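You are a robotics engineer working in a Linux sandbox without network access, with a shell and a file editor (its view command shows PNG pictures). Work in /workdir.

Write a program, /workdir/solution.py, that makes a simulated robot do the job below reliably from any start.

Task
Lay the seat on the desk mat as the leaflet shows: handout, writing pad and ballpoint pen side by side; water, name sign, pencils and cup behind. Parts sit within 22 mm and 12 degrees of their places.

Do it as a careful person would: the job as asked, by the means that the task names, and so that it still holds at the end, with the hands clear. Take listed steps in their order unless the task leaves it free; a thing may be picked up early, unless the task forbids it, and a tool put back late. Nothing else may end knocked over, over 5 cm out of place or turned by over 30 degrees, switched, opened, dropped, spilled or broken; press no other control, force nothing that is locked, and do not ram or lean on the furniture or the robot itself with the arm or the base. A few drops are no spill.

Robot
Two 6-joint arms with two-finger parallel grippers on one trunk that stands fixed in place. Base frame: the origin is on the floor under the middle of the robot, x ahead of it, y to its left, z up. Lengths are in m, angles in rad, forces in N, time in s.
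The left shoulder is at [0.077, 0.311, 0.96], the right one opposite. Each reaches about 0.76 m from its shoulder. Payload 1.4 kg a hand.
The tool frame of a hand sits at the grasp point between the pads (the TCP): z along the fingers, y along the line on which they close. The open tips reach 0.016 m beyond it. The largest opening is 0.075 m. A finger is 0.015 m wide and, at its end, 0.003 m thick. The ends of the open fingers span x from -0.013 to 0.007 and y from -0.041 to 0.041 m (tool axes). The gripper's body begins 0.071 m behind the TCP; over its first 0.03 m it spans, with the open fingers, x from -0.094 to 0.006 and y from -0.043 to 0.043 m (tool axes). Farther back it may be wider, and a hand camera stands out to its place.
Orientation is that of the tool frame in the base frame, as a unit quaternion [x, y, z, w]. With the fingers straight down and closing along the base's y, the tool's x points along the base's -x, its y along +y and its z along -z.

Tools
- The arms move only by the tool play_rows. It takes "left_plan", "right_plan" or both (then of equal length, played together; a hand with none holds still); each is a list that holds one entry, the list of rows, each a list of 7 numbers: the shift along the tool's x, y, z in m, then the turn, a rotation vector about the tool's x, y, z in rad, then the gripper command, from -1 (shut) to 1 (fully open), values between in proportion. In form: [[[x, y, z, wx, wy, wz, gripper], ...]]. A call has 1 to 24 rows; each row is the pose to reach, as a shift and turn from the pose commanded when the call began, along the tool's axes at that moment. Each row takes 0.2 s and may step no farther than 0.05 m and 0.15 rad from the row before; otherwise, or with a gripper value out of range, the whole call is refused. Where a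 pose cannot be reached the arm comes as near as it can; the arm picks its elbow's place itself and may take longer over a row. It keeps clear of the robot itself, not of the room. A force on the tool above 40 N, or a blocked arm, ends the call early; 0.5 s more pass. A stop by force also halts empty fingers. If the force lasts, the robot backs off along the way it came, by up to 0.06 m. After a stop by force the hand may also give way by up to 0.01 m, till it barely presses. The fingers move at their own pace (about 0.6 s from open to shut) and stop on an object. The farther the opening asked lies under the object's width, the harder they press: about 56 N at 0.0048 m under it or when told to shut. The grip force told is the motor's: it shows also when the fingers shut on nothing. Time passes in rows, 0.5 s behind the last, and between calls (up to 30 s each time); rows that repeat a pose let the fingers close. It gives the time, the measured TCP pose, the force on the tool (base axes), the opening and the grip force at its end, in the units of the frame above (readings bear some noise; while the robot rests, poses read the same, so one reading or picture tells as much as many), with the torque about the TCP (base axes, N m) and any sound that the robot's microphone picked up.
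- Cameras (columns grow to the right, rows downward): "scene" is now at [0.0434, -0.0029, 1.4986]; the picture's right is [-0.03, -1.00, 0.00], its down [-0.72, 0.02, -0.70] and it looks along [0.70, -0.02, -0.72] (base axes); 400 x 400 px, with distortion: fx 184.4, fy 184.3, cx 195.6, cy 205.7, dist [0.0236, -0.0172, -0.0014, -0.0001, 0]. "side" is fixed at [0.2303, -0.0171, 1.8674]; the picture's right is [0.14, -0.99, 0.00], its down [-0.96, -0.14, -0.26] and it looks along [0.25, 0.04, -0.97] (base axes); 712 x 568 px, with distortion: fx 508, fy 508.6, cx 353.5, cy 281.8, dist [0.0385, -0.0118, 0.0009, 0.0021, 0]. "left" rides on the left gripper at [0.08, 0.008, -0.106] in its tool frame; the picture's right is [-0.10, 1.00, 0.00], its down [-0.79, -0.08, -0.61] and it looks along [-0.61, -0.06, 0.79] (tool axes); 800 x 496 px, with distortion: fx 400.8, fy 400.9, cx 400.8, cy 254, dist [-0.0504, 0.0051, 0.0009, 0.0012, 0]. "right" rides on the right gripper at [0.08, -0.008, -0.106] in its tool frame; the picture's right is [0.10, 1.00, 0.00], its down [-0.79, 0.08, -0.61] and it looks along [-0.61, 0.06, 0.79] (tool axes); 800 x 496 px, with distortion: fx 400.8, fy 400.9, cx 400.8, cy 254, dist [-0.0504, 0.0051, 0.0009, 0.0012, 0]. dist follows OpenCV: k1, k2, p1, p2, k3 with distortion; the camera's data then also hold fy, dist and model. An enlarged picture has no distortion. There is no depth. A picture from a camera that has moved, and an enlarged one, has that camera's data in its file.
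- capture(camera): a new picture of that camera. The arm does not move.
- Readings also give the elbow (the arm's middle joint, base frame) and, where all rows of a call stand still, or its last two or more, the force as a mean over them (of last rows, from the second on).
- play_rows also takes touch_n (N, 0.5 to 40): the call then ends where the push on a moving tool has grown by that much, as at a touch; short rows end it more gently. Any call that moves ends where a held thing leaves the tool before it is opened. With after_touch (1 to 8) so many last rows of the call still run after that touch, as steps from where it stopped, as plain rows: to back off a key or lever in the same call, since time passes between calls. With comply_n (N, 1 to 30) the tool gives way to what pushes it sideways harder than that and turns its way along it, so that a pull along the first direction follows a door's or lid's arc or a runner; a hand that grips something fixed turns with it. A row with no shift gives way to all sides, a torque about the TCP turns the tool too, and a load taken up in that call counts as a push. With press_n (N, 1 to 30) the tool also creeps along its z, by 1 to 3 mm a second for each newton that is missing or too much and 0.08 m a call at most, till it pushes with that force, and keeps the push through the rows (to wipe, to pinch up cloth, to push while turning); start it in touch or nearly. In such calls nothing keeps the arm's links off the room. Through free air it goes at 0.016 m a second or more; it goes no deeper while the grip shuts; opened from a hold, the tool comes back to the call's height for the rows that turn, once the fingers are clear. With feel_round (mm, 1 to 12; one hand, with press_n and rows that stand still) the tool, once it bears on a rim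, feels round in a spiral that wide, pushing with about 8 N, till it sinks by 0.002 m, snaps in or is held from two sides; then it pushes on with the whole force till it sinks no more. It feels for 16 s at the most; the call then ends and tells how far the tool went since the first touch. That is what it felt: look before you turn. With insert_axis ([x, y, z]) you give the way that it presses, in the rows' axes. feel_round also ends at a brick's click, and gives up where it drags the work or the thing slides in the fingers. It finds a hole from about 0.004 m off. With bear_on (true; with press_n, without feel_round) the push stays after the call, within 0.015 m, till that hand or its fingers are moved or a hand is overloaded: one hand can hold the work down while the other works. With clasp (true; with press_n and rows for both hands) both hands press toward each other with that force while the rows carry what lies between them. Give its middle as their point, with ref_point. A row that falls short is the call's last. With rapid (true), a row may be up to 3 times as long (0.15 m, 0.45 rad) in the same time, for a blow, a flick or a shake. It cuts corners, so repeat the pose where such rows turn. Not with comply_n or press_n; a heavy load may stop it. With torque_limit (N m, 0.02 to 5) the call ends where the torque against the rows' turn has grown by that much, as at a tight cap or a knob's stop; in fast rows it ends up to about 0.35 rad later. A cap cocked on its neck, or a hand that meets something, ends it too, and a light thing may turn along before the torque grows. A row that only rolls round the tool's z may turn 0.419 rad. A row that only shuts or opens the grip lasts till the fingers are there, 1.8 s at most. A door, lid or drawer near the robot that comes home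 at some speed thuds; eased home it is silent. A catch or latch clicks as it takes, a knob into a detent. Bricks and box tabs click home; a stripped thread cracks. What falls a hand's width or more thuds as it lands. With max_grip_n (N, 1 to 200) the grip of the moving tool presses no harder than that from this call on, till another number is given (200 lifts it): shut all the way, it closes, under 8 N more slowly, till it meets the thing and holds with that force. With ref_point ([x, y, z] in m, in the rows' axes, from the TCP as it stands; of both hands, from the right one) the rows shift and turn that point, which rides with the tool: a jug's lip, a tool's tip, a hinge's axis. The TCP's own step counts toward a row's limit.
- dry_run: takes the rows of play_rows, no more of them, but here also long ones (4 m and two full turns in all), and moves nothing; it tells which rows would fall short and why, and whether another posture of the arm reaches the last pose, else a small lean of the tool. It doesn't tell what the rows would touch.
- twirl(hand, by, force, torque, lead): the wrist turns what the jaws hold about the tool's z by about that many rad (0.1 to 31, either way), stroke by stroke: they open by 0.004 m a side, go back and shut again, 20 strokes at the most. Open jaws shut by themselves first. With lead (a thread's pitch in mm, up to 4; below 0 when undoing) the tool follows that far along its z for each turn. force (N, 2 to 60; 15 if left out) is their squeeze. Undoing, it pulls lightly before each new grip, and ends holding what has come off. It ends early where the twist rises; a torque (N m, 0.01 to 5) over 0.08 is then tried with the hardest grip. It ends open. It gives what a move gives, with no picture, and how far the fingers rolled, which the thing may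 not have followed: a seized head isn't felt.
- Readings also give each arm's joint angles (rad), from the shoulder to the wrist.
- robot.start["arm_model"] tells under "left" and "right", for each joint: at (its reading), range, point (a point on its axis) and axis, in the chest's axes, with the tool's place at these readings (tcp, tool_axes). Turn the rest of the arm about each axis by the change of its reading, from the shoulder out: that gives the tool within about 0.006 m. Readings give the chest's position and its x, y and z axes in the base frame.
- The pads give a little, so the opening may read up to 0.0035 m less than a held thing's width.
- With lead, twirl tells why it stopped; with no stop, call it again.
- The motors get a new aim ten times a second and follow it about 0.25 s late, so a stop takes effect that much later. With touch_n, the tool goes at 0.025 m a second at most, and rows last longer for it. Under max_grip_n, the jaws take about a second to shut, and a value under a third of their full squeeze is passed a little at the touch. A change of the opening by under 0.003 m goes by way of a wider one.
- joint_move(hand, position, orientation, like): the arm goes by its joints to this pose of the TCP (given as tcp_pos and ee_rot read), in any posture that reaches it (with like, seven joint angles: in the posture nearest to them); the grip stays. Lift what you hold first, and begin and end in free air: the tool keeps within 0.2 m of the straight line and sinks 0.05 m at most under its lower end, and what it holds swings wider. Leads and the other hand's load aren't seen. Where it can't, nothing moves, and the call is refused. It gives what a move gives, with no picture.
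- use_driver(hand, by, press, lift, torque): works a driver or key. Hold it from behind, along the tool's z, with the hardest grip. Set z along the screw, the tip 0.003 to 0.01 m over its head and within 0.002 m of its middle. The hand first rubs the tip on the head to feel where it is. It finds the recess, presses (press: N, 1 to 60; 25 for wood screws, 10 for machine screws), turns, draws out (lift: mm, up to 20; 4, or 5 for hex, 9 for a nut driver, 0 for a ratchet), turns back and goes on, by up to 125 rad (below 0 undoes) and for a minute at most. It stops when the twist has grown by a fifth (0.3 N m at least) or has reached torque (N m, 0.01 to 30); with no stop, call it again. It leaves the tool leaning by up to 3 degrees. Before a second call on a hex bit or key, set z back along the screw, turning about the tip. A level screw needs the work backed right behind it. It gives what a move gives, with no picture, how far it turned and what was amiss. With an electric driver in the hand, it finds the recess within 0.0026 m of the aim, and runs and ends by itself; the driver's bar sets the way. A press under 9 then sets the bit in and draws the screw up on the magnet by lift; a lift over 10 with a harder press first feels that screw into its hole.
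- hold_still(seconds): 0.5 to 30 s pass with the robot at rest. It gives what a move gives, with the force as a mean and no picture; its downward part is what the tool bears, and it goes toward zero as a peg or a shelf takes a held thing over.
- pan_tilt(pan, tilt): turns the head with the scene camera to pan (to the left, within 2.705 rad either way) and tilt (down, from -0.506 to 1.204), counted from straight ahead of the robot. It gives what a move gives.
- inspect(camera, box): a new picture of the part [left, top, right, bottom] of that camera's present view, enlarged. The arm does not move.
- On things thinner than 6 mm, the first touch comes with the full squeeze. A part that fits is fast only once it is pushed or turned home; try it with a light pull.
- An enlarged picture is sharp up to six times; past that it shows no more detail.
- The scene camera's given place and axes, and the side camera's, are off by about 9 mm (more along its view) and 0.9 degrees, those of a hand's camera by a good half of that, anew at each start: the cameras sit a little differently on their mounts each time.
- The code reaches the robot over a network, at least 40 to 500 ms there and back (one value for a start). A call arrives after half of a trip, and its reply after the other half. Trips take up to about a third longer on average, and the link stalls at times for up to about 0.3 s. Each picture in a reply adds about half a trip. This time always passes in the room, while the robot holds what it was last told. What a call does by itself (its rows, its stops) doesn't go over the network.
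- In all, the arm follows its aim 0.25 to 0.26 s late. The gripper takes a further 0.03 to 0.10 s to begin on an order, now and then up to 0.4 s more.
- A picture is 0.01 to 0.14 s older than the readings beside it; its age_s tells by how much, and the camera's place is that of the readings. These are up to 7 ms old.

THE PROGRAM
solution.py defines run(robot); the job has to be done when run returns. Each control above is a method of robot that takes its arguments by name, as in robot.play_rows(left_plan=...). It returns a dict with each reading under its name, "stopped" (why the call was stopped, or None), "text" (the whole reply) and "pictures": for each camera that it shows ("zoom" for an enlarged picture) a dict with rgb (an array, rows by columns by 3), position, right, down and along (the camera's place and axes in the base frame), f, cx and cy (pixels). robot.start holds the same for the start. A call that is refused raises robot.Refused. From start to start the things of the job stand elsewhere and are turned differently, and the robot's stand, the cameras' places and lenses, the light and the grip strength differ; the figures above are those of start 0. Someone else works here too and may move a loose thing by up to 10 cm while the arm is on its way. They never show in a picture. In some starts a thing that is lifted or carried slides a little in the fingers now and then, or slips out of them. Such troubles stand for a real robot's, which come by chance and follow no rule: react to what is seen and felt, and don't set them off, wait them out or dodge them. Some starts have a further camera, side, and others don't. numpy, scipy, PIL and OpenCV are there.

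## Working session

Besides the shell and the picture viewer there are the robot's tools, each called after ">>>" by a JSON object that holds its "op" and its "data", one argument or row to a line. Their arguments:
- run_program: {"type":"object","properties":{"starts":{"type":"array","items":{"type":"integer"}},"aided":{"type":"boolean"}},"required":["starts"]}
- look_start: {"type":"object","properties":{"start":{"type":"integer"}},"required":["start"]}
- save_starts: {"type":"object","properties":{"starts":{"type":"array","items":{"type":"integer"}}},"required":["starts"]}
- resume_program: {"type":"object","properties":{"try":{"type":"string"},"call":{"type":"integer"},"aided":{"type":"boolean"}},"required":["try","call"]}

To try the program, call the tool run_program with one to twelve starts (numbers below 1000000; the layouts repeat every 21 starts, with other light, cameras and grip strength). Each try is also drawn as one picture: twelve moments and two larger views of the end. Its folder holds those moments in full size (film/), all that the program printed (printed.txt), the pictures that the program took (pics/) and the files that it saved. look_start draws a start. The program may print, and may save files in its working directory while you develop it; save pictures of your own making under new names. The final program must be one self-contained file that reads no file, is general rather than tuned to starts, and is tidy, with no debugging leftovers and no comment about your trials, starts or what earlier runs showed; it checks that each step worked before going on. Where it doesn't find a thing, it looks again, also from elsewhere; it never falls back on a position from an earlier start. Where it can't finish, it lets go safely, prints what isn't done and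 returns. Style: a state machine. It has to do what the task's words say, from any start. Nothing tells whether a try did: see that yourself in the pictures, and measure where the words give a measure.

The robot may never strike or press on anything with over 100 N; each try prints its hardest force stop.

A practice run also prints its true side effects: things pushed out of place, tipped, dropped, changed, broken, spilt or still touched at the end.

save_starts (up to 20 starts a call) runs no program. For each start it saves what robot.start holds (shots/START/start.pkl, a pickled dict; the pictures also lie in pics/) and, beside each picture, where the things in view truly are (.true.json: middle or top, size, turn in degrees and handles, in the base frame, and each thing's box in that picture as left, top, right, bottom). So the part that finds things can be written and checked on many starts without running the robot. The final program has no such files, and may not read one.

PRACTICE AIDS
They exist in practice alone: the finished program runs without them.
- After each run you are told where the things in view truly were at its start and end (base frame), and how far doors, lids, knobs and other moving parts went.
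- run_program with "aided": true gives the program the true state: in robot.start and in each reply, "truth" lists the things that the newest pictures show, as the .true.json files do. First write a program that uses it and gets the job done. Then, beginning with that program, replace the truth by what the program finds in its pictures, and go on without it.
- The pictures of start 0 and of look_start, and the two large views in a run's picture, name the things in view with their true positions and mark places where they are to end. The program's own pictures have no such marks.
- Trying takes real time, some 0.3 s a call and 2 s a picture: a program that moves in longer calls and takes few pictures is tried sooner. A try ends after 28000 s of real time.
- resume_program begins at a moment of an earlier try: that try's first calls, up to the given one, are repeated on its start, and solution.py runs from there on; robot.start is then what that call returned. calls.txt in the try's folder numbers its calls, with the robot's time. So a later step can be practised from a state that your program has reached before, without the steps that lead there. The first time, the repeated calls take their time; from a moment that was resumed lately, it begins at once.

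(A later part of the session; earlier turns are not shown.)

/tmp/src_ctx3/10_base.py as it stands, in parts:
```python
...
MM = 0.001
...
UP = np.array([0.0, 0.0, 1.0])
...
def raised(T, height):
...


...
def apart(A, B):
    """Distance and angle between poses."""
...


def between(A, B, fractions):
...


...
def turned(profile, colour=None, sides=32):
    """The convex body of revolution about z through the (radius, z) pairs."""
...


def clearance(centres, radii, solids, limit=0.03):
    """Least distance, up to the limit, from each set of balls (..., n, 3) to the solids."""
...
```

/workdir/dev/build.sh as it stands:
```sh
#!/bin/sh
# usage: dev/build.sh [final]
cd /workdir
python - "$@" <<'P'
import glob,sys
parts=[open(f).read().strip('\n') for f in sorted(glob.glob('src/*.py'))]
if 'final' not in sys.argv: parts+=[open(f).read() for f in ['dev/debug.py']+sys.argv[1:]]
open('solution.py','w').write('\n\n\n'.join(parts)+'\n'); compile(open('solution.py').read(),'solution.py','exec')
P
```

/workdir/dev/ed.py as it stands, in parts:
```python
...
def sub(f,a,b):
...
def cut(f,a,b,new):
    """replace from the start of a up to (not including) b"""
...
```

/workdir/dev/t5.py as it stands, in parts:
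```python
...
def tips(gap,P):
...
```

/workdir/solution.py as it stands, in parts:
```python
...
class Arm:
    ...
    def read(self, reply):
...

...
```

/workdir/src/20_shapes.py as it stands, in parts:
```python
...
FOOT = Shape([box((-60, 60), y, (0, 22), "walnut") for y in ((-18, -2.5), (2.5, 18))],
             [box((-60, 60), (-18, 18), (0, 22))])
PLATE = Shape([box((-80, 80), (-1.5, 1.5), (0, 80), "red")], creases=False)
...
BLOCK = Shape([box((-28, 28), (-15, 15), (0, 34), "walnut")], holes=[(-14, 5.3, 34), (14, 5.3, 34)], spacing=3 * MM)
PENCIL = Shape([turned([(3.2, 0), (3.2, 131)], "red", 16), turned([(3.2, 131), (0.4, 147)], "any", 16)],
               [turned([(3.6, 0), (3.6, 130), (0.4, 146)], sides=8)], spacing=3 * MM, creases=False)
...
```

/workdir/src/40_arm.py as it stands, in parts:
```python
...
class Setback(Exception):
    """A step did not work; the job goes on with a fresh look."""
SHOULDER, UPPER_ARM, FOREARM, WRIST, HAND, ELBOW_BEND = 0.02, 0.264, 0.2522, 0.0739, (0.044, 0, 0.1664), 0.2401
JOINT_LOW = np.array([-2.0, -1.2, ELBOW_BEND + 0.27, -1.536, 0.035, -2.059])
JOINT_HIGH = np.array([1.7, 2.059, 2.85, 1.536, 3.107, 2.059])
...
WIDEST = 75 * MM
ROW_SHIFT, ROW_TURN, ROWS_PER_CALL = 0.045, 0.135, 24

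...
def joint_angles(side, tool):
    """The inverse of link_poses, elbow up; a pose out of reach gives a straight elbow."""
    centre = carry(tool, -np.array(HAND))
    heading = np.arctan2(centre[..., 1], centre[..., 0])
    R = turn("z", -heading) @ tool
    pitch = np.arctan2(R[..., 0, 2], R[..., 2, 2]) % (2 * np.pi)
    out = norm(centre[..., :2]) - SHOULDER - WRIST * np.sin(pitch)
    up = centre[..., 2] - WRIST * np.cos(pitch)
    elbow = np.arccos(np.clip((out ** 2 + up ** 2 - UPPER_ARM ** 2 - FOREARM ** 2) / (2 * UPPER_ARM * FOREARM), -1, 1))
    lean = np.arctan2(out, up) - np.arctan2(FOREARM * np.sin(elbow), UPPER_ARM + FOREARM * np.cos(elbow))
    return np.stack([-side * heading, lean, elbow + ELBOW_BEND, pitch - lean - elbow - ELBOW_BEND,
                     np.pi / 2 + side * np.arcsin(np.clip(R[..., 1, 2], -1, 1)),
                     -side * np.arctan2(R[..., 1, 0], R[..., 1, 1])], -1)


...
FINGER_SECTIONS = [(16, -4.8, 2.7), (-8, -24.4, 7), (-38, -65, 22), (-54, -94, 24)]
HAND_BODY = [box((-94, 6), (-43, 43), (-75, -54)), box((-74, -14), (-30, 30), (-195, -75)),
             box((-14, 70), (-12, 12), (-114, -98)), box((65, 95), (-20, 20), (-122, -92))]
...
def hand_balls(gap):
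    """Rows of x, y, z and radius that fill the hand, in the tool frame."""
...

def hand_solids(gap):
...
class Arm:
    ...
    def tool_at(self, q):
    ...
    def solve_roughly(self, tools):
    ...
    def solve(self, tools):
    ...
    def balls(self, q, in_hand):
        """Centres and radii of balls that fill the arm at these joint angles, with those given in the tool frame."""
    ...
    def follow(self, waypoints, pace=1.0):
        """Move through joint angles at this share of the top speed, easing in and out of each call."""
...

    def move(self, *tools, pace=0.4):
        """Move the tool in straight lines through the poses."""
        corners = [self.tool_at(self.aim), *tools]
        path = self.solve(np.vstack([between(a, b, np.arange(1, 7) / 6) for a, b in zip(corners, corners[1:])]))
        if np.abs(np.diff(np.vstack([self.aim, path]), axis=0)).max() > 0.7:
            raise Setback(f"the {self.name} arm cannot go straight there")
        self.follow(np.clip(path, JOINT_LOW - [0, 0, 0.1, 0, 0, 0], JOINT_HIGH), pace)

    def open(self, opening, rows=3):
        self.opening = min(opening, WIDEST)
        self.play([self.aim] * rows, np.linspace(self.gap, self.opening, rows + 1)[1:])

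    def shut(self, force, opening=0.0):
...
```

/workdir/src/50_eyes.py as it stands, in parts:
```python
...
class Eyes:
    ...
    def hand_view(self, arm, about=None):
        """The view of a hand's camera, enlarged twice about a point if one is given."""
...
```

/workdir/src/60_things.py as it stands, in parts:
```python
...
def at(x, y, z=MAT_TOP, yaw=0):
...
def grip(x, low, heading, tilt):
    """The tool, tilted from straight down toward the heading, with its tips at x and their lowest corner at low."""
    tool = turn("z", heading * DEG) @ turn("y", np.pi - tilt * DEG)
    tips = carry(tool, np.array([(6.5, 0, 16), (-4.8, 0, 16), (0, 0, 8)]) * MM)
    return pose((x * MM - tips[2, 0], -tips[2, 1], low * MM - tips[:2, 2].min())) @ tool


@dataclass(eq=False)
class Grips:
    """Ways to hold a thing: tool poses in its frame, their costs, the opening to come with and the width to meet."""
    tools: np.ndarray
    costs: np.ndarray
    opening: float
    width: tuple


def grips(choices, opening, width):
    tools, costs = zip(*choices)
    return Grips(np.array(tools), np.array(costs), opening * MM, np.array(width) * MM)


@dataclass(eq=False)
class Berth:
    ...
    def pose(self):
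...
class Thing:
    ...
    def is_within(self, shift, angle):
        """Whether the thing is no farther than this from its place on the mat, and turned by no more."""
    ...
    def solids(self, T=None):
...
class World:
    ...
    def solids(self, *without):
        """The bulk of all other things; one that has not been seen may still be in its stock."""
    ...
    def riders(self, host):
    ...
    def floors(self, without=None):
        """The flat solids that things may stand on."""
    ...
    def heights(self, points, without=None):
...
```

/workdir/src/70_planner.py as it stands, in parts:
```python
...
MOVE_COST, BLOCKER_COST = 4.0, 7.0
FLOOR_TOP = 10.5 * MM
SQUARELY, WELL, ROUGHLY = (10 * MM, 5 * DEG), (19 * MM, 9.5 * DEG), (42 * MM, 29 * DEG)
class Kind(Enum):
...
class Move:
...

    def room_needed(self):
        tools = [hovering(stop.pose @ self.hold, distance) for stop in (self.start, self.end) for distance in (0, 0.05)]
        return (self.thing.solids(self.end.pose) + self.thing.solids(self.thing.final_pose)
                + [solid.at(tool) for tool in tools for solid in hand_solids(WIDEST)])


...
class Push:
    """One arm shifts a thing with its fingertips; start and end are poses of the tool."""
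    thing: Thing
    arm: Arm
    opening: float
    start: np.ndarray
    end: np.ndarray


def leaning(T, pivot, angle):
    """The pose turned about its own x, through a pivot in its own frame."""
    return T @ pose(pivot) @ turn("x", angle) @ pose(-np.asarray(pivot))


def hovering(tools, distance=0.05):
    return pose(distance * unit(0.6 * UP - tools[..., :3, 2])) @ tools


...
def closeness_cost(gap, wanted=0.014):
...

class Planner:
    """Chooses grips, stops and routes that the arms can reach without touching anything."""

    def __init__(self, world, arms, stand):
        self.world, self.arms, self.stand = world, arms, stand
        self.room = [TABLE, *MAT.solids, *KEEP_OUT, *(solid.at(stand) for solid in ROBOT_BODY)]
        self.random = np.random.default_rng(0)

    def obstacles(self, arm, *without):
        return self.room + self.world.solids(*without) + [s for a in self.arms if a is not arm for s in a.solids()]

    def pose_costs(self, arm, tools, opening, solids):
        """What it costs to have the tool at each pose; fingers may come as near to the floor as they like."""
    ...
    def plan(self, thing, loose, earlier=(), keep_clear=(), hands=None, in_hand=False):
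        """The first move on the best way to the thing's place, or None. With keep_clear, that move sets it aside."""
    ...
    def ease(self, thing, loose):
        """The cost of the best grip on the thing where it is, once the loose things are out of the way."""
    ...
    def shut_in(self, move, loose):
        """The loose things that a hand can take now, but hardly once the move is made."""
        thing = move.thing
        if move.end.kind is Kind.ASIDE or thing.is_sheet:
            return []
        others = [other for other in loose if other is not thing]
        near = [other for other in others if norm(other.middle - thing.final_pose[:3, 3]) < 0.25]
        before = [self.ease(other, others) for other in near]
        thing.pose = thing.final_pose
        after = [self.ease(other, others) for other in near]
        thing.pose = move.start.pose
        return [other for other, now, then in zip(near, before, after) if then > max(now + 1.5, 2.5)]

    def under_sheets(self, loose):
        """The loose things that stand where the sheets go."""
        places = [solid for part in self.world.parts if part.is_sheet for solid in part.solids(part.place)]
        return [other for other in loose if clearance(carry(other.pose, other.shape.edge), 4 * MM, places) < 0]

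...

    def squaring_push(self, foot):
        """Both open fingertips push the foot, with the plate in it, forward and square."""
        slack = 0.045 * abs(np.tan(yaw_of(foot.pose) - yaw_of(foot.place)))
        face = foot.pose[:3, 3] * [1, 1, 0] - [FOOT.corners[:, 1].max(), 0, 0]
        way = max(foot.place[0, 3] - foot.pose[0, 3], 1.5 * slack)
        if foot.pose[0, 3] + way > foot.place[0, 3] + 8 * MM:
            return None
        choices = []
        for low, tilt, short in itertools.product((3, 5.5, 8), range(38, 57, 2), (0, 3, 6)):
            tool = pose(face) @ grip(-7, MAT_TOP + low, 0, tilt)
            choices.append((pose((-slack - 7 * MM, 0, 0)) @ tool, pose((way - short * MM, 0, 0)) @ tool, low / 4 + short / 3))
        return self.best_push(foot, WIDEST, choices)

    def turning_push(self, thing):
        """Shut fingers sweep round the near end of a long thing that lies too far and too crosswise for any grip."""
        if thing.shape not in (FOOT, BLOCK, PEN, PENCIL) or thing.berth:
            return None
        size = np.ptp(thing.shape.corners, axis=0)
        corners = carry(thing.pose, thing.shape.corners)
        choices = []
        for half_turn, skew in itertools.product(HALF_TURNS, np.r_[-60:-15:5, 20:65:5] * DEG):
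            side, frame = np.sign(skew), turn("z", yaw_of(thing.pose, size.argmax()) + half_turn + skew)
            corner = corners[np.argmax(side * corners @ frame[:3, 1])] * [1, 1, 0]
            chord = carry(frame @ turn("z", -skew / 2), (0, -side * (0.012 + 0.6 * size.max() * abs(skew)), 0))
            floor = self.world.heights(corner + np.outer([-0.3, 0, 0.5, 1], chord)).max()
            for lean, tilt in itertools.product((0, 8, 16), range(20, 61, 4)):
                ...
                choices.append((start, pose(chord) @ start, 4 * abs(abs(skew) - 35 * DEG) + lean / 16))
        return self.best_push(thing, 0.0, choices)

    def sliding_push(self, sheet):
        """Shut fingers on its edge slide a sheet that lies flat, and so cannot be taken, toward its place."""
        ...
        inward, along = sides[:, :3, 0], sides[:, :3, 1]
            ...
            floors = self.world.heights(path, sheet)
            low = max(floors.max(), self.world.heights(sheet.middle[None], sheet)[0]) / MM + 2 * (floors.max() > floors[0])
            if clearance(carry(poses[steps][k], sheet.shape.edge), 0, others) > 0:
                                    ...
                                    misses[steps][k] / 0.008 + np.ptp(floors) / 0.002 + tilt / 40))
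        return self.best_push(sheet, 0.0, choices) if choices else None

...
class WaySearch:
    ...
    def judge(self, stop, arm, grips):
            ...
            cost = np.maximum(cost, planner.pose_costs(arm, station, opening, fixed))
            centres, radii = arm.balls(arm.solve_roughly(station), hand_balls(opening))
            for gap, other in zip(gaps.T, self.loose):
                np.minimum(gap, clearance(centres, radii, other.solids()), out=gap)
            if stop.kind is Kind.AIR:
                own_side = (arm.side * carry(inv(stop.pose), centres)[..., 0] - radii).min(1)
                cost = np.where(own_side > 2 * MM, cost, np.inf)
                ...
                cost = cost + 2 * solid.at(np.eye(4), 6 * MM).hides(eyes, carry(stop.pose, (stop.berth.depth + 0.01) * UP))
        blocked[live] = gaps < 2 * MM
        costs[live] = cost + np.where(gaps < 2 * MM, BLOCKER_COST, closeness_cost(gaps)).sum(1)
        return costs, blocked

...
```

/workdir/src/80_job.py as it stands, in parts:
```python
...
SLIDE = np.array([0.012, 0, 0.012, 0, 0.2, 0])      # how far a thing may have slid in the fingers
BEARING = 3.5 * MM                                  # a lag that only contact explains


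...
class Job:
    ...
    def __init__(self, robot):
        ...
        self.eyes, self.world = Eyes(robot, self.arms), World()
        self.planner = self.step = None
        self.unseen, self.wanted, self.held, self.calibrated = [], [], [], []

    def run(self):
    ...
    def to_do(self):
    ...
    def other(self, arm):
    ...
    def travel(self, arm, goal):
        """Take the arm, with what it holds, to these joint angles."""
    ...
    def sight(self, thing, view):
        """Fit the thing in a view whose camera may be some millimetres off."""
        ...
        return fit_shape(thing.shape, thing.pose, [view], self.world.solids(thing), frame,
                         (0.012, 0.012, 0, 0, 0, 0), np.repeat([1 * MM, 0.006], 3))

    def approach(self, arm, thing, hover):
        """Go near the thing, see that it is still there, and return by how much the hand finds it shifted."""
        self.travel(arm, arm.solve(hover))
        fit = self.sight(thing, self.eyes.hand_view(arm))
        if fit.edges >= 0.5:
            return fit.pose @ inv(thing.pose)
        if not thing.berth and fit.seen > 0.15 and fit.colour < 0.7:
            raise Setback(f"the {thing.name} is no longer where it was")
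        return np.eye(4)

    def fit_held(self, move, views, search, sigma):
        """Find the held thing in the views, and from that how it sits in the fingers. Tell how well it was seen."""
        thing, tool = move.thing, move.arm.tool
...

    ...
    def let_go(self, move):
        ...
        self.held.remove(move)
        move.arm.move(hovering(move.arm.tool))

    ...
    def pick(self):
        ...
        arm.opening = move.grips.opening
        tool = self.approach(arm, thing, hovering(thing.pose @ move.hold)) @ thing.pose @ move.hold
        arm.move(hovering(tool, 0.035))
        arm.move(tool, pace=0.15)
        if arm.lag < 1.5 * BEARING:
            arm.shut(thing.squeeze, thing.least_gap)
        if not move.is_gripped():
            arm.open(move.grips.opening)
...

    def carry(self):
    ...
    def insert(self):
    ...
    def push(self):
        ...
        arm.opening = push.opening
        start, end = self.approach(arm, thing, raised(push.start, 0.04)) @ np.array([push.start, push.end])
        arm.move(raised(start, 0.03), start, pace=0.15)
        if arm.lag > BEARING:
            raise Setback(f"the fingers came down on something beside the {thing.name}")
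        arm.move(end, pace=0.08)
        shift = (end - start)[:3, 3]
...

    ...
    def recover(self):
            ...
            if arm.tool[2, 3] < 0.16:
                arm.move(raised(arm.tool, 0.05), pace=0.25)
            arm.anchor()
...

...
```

```bash
cd /workdir && cat > /tmp/e.py <<'E'
import sys; sys.path.insert(0,'dev'); from ed import *
sub('40','''"""The inverse of link_poses, elbow up; a pose out of reach gives a straight elbow."""''',
 '''"""The inverse of link_poses, elbow up. A pose out of reach is fallen short of, level, with the elbow below its range."""''')
sub('40','''    elbow = np.arccos(np.clip((out''','''    out = np.minimum(out, np.sqrt(np.maximum(FULL_STRETCH ** 2 - up ** 2, 0)))
    elbow = np.arccos(np.clip((out''')
sub('40','JOINT_LOW = np','FULL_STRETCH = 0.9965 * (UPPER_ARM + FOREARM)\nJOINT_LOW = np')
cut('40','        path = self.solve(np.vstack([between','\n    def open(','''        way = np.vstack([between(a, b, np.arange(1, 7) / 6) for a, b in zip(corners, corners[1:])])
        path = np.clip(self.solve(way), JOINT_LOW - [0, 0, 0.11, 0, 0, 0], JOINT_HIGH)
        if np.abs(np.diff(np.vstack([self.aim, path]), axis=0)).max() > 0.7 or apart(self.tool_at(path), way)[0].max() > slack:
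            raise Setback(f"the {self.name} arm cannot go straight there")
        self.follow(path, pace)

    def feel_floor(self, tool):
        """Let the tool down till it bears on something, and return how high over this pose that is."""
        for height in np.arange(5, -11, -3) * MM:
            self.move(raised(tool, height), pace=0.15)
            if self.lag > BEARING:
                break
        return height + self.lag
''')
sub('40','''    def move(self, *tools, pace=0.4):
        """Move the tool in straight lines through the poses."""''','''    def move(self, *tools, pace=0.4, slack=12 * MM):
        """Move the tool in straight lines through the poses, which it may fall short of by the slack."""''')
sub('40','ROW_SHIFT, ROW_TURN,','BEARING = 3.5 * MM      # a lag that only contact explains\nROW_SHIFT, ROW_TURN,')
sub('80','BEARING = 3.5 * MM                                  # a lag that only contact explains\n','')
sub('80','move.arm.move(hovering(move.arm.tool))','move.arm.move(hovering(move.arm.tool), slack=0.03)')
sub('80','arm.move(raised(arm.tool, 0.05), pace=0.25)','arm.move(raised(arm.tool, 0.05), pace=0.25, slack=0.05)')
sub('80','(0.012, 0.012, 0, 0, 0, 0), np.repeat([1 * MM, 0.006], 3))','(0.012, 0.012, 0, 0, 0, 0), np.repeat([0.4 * MM, 0.006], 3))')
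cut('80','    def approach(','\n    def fit_held','''    def approach(self, arm, thing, hover):
        """Go near the thing, see that it is still there, and return by how much the hand finds it shifted."""
        self.travel(arm, arm.solve(hover))
        fit = self.sight(thing, self.eyes.hand_view(arm))
        shift = carry(fit.pose, thing.shape.middle) - thing.middle
        is_there = fit.edges > 0.6 and fit.colour > 0.3
        self.doubted = not (is_there or self.doubted or thing.berth or fit.seen < 0.15)
        if self.doubted:
            raise Setback(f"the {thing.name} is no longer where it was")
        return shift * is_there
''')
sub('80','''        self.planner = self.step = None
''','''        self.planner = self.step = None
        self.doubted = False    # the last approach was broken off, so the next one rests on a second look
''')
sub('80','''        tool = self.approach(arm, thing, hovering(thing.pose @ move.hold)) @ thing.pose @ move.hold
        arm.move(hovering(tool, 0.035))
        arm.move(tool, pace=0.15)
        if arm.lag < 1.5 * BEARING:
            arm.shut(thing.squeeze, thing.least_gap)
''','''        tool = thing.pose @ move.hold
        shift = self.approach(arm, thing, hovering(tool))
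        if move.grips.is_thin:      # the picture tells well only where it is between the jaws
            shift = shift @ tool[:3, 1] * tool[:3, 1]
        tool = pose(shift) @ tool
        arm.move(hovering(tool, 0.04), hovering(tool, 0.018), pace=0.2)
        if arm.lag < 1.5 * BEARING:
            arm.move(tool, pace=0.15)
        if arm.lag < 2 * BEARING:
            arm.shut(thing.squeeze, thing.least_gap)
''')
sub('60','''    width: tuple


def grips''','''    width: tuple

    @property
    def is_thin(self):
        return self.width[1] < 10 * MM


def grips''')
sub('80','''        start, end = self.approach(arm, thing, raised(push.start, 0.04)) @ np.array([push.start, push.end])
        arm.move(raised(start, 0.03), start, pace=0.15)
        if arm.lag > BEARING:
            raise Setback(f"the fingers came down on something beside the {thing.name}")
''','''        shift = self.approach(arm, thing, raised(push.start, 0.04))
        if thing.is_sheet:
            shift = (arm.feel_floor(raised(push.start, -push.height)) - MM) * UP
        start, end = pose(shift) @ np.array([push.start, push.end])
        arm.move(raised(start, 0.03 * (not thing.is_sheet)), start, pace=0.15)
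        if arm.lag > 1.5 * BEARING or shift[2] > 12 * MM:
            raise Setback(f"the fingers came down on something beside the {thing.name}")
''')
sub('20','turned([(3.2, 0), (3.2, 131)], "red", 16), turned([(3.2, 131)','turned([(3.4, 0), (3.4, 131)], "red", 16), turned([(3.4, 131)')
E
python /tmp/e.py; cat dev/ed.py; cat dev/p2.py; cat dev/p1.py; cat dev/pall.sh
```

```text
import glob
def sub(f,a,b):
    f=glob.glob(f'/workdir/src/{f}*')[0] if '/' not in f else '/workdir/'+f
    s=open(f).read(); assert s.count(a)==1,(f,a,s.count(a)); open(f,'w').write(s.replace(a,b))
def cut(f,a,b,new):
    """replace from the start of a up to (not including) b"""
    f=glob.glob(f'/workdir/src/{f}*')[0] if '/' not in f else '/workdir/'+f
    s=open(f).read(); assert s.count(a)==1,(f,a,s.count(a)); i=s.index(a); j=s.index(b,i+1) if b else len(s); open(f,'w').write(s[:i]+new+s[j:])
from p1 import *
for s,k,off in ((10,0,(20,-50,-7)),(0,0,(40,-170,30)),(4,0,(-60,30,-50)),(2,1,(30,-40,20)),(15,0,(0,0,15))):
    W,arms,P,m=setup(s); t=W.parts[k]
    for o in W.parts[3:]:
        if not o.berth: o.pose=None
    for o in W.parts[:k]: o.pose,o.berth=o.place,None
    t.berth=None; t.pose=t.place@at(off[0],off[1],0,off[2]); out=''; t0=time.time()
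    for i in range(8):
        if t.is_within(*WELL): break
        p=P.sliding_push(t)
        if not p: out+='NONE'; break
        a,b=(carry(T,(0,0,.008))*[1,1,0] for T in (p.start,p.end)); w=unit(b-a); c=carry(inv(t.pose),a+.012*w)*[1,1,0]
        for _ in range(int((norm(b-a)-.0095)/.001)):
            r=t.pose[:3,:3]@c; om=np.cross(r,w)/(.0048+r@r); t.pose=pose(.001*(w-np.cross(om,r)))@t.pose@turn('z',.001*om[2])
        out+=f'{p.arm.name[0]}{desc(p.start)} {(to_twist(inv(t.place)@t.pose)*[1e3,1e3,0,0,0,57])[[0,1,5]].round()} '
    print(s,off,out,round(time.time()-t0))
from t8 import *
class R: pass
def setup(s):
    r=R(); r.start=pickle.load(open(f'shots/{s}/start.pkl','rb')); Tr,m=truth(s); arms=[Arm(r,h) for h in('left','right')]; W=World()
    for a in arms: a.foot=pose(-m)@a.foot_on_robot; a.q=REST.copy()
    for t in W.things:
        n=NM.get(t.name,t.name); T=nominal(n,Tr,m)[1]
        if t.stock: t.berth=t.stock[n=='pencil2']; t.pose=t.berth.pose
        else: t.pose=W.rested(t,T)
    W.bare_spots=grid(np.arange(-0.14, 0.04, 0.03), np.arange(-0.6, -0.48, 0.03), [0])
    return W,arms,Planner(W,arms,pose(-m)),m
def desc(T): return f'h{np.degrees(np.arctan2(-T[0,1],T[1,1])):.0f}t{np.degrees(np.arccos(-T[2,2])):.0f}'
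def play(W,arms,P,tag):
    todo=list(W.parts); out=f'== {tag} '; t0=time.time(); foot=W.parts[3]
    for it in range(40):
        if not todo: break
        mv=P.next_step(todo); t=mv.thing if mv else todo[0]; n=NM.get(t.name,t.name)
        if not mv:
            out+=f'**{n} FAIL** '; t.pose=t.final_pose; t.berth=t.seats[0] if t.seats else None; todo.remove(t); continue
        if isinstance(mv,Push):
            out+=f'PUSH {n}:{mv.arm.name[0].upper()} {desc(mv.start)} | '
            if mv.opening: W.parts[4].pose=W.parts[4].final_pose; t.pose=t.place; todo.remove(t)
            else: t.pose=W.rested(t,pose(t.pose[:3,3]+.3*(mv.end-mv.start)[:3,3])@turn('z',np.arctan2(-mv.start[0,1],mv.start[1,1])))
            continue
        a=mv.arm; A,B=mv.start.pose@mv.hold,mv.end.pose@mv.hold
        try:
            k=len(P.route(a,a.solve(hovering(A)),hand_balls(mv.grips.opening),P.obstacles(a),False)); a.q=a.solve(raised(A,mv.start.lift))
            k=len(P.route(a,a.solve(raised(B,mv.end.lift)),np.vstack([hand_balls(mv.grips.width[1]),np.c_[carry(inv(mv.hold),t.shape.cloud),np.zeros(len(t.shape.cloud))]]),P.obstacles(a,t),True))
        except Setback: k='NOROUTE'
        a.q=REST.copy(); t.pose,t.berth=mv.end.pose,mv.end.berth; lean=np.degrees(np.arccos(min(1,t.pose[2,2])))
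        if t.is_sheet: t.pose=tipped_up(t.pose,-LAY_ANGLE)
        if t is foot: t.pose=W.rested(t,t.pose@at(0,-11*np.sin(lean*DEG),0))
        w=((t.pose[:2,3]-(t.place[:2,3] if mv.end.kind is Kind.PLACE and not t.seats else 0))*1e3).round().astype(int)
        out+=f'{n}:{a.name[0].upper()}'+(f' {desc(A)}>{desc(B)}' if os.environ.get('V') else '')+('' if mv.end.kind is Kind.PLACE else ' '+mv.end.kind.name)+(f' {w[0]},{w[1]}' if w.any() and not t.berth else '')+(f' y{np.degrees(yaw_of(t.pose))%180-90:.0f}' if n=='foot' and mv.end.kind is Kind.PLACE else '')+(f' lean{lean:.0f}' if n in('foot','plate') and lean>1 else '')+(f' {k}' if k=='NOROUTE' else '')+' | '
        if mv.end.kind is Kind.PLACE:
            todo.remove(t)
            if n=='plate' and not foot.is_within(*SQUARELY): todo.insert(0,foot)
    return out+f'{round(time.time()-t0)} s'
if __name__=='__main__':
  for s in map(int,sys.argv[1:]):
    W,arms,P,m=setup(s); print(play(W,arms,P,f'{s} {m[:2]}'),flush=True)
cd /workdir; export OMP_NUM_THREADS=1; python dev/p1.py 0 1 2 3 4 5 6 7 8 9 > /tmp/pa.txt 2>&1 & python dev/p1.py 10 11 12 13 14 15 16 17 18 19 > /tmp/pb.txt 2>&1; wait; cat /tmp/pa.txt /tmp/pb.txt
```

```bash
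cd /workdir && cat > /tmp/e.py <<'E'
import sys; sys.path.insert(0,'dev'); from ed import *
cut('80','        arm.move(hovering(tool, 0.04), hovering','            arm.shut(','''        if arm.reaches(hovering(tool, 0.04), hovering(tool, 0.018)) and arm.reaches(tool):
''')
cut('80','        arm.move(raised(start, 0.03 * (not','            raise Setback(f"the fingers came','''        if shift[2] > 12 * MM or not arm.reaches(raised(start, 0 if thing.is_sheet else 0.03), start):
''')
sub('40','    def feel_floor(','''    def reaches(self, *tools):
        """Move gently through the poses, and tell whether the tool got to the last without meeting anything."""
        self.move(*tools, pace=0.17)
        return apart(self.tool, self.tool_at(self.aim))[0] < 1.7 * BEARING

    def feel_floor(''')
cut('70','    def room_needed(self):','\n\n@dataclass(eq=False)\nclass Push','''    def room_needed(self):
        return (self.thing.solids(self.end.pose) + self.thing.solids(self.thing.final_pose)
                + hand_room(self.start.pose @ self.hold, self.end.pose @ self.hold))
''')
sub('70','''    start: np.ndarray
    end: np.ndarray

''','''    start: np.ndarray
    end: np.ndarray
    blockers: list

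    def room_needed(self):
        return self.thing.solids() + self.thing.solids(self.thing.final_pose) + hand_room(self.start, self.end)


def hand_room(*tools):
    return [solid.at(hovering(tool, distance)) for tool in tools for distance in (0, 0.05) for solid in hand_solids(WIDEST)]

''')
cut('70','    def under_sheets(','    def squaring_push','''    def under_sheets(self, to_do, loose):
        """The loose things that stand where the sheets are still to go."""
        places = [solid for part in to_do if part.is_sheet for solid in part.solids(part.place)]
        return [other for other in loose if clearance(carry(other.pose, other.shape.edge), 4 * MM, places) < 0]

    def next_step(self, to_do):
        """The next Move or Push toward laying the first of the parts. It may be one that gets another out of the way."""
        thing, keep_clear, parts = to_do[0], [], self.world.parts
        loose = [part for part in to_do if part.pose is not None and not part.berth and not part.is_sheet]
        while True:
            step, room = None, thing.solids() + thing.solids(thing.final_pose)
            loose = [part for part in loose if part is not thing]
            blockers = self.under_sheets(to_do, loose) if thing.is_sheet else self.world.riders(thing)
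            if thing.shape is FOOT and blockers and thing.is_within(*ROUGHLY):
                step = self.squaring_push(thing, loose)
                if not step and thing.is_within(*WELL):
                    return None
            elif not blockers:
                earlier = [part for part in parts[:parts.index(thing)] if part in to_do]
                step = self.plan(thing, loose, earlier, keep_clear) or self.way_round(thing, loose)
                if not step:
                    return None
            if step:
                blockers, room = step.blockers or self.shut_in(step, loose), step.room_needed()
            if not blockers or (step and step.thing is not thing):
                return step
            thing, keep_clear = blockers[0], keep_clear + room

    def way_round(self, thing, loose):
        """What may help a thing for which there is no move: pushing it, or setting the plate's foot anew."""
        if thing.is_sheet and not thing.berth:
            return self.sliding_push(thing, loose)
        if np.isinf(self.ease(thing, loose)):
            return self.turning_push(thing, loose)
        if thing.shape is PLATE and thing.berth in thing.stock:
            return self.next_step([thing.seats[0].host, thing, *loose])
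        return None

    def best_push(self, thing, loose, opening, choices):
        """The cheapest of the pushes (start, end, cost) that an arm can make, or None."""
        if not choices:
            return None
        starts, ends, costs = map(np.array, zip(*choices))
        stations = [raised(starts, 0.04), starts, (starts + ends) / 2, ends]
        table, blocked = [], []
        for arm in self.arms:
            before, after = self.obstacles(arm, *loose), self.obstacles(arm, thing, *self.world.riders(thing), *loose)
            cost = [self.pose_costs(arm, tools, opening, solids) for tools, solids in zip(stations, (before, before, after, after))]
            gaps = np.min([gaps_to(loose, arm, tools, opening) for tools in stations], 0)
            table.append(costs + np.max(cost, 0) + blocking_cost(gaps))
            blocked.append(gaps < IN_THE_WAY)
        side, k = np.unravel_index(np.argmin(table), np.shape(table))
        if np.isinf(table[side][k]):
            return None
        return Push(thing, self.arms[side], opening, starts[k], ends[k], list(itertools.compress(loose, blocked[side][k])))

''')
sub('70','def squaring_push(self, foot):','def squaring_push(self, foot, loose):')
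sub('70','best_push(foot, WIDEST','best_push(foot, loose, WIDEST')
sub('70','def turning_push(self, thing):','def turning_push(self, thing, loose):')
sub('70','best_push(thing, 0.0','best_push(thing, loose, 0.0')
sub('70','def sliding_push(self, sheet):','def sliding_push(self, sheet, loose):')
sub('70','best_push(sheet, 0.0, choices) if choices else None','best_push(sheet, loose, 0.0, choices)')
sub('70','if move.end.kind is Kind.ASIDE or thing.is_sheet:','if isinstance(move, Push) or move.end.kind is Kind.ASIDE or thing.is_sheet:')
sub('70','''

class Planner:''','''

def gaps_to(things, arm, tools, opening):
    """For each pose of the tool, how near the arm comes to each of the things."""
    centres, radii = arm.balls(arm.solve_roughly(tools), hand_balls(opening))
    return np.array([clearance(centres, radii, thing.solids()) for thing in things]).reshape(-1, len(tools)).T


def blocking_cost(gaps):
    return np.where(gaps < IN_THE_WAY, BLOCKER_COST, closeness_cost(gaps)).sum(1)


class Planner:''')
cut('70','            centres, radii = arm.balls(arm.solve_roughly(station)','            if stop.kind is Kind.AIR','''            gaps = np.minimum(gaps, gaps_to(self.loose, arm, station, opening))
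''')
sub('70','''                own_side =''','''                centres, radii = arm.balls(arm.solve_roughly(station), hand_balls(opening))
                own_side =''')
sub('70','''        blocked[live] = gaps < 2 * MM
        costs[live] = cost + np.where(gaps < 2 * MM, BLOCKER_COST, closeness_cost(gaps)).sum(1)
''','''        blocked[live], costs[live] = gaps < IN_THE_WAY, cost + blocking_cost(gaps)
''')
sub('70','FLOOR_TOP = 10.5 * MM','FLOOR_TOP, IN_THE_WAY = 10.5 * MM, 2 * MM')
sub('80','''            shift = (arm.feel_floor(raised(push.start, -push.height)) - MM) * UP
''','''            tips = carry(push.start, FINGERTIPS)
            shift = (arm.feel_floor(raised(push.start, np.max(self.world.heights(tips) - tips[:, 2]))) - MM) * UP
''')
sub('70','+ 2 * (floors.max() > floors[0])','+ 3 * (floors.max() > floors[0])')
sub('40','HAND_BODY = [','FINGERTIPS = np.array([(6.5, 0, 16), (-4.8, 0, 16)]) * MM\nHAND_BODY = [')
sub('60','''    tips = carry(tool, np.array([(6.5, 0, 16), (-4.8, 0, 16), (0, 0, 8)]) * MM)
    return pose((x * MM - tips[2, 0], -tips[2, 1], low * MM - tips[:2, 2].min())) @ tool''','''    pads = carry(tool, 8 * MM * UP)
    return pose((x * MM - pads[0], -pads[1], low * MM - carry(tool, FINGERTIPS)[:, 2].min())) @ tool''')
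sub('dev/p2.py','sliding_push(t)','sliding_push(t,[])')
E
python /tmp/e.py && time sh dev/pall.sh | grep -oE '^== [0-9]+|\*\*[a-z0-9 ]*FAIL|NOROUTE|[0-9]+ s$|Error.*' | tr '\n' ' '; cat /tmp/pa.txt | sed -n '4p;7p'
```

```text
== 0 22 s == 1 24 s == 2 20 s == 3 18 s == 4 21 s == 5 18 s == 6 19 s == 7 11 s == 8 12 s == 9 16 s == 10 14 s == 11 14 s == 12 23 s == 13 37 s == 14 23 s == 15 14 s == 16 17 s == 17 25 s == 18 11 s == 19 14 s == 3 [0.51 0.03] foot:R ASIDE -20,-570 | handout:R | pad:R 0,5 | cup:L ASIDE -81,90 | pen:L 0,5 | foot:R -15,1 y-6 lean18 | holder:L ASIDE -81,-60 | plate:R lean3 | cup:R ASIDE -20,-570 | PUSH foot:L h-0t44 | bottle:L | block:R -5,-5 | pencil:R | pencil2:R | holder:R | cup:R | 18 s
== 6 [ 0.51 -0.03] foot:R ASIDE -80,-570 | bottle:R ASIDE 10,-510 | block:R ASIDE 135,-120 | holder:R ASIDE 40,-600 | handout:R | pad:R 0,5 | cup:L ASIDE -81,120 | pen:L -5,5 | foot:R -5,0 y-4 lean18 | plate:R lean6 | bottle:R | block:R -13,-5 | pencil:R | pencil2:R | holder:R ASIDE -50,-540 | holder:R | cup:R | 19 s
real	3m17.978s
user	5m4.880s
sys	0m4.487s
```

```bash
cd /workdir && sh dev/build.sh && python -c "import ast;ast.parse(open('solution.py').read())"
```

```text
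(no output)
```

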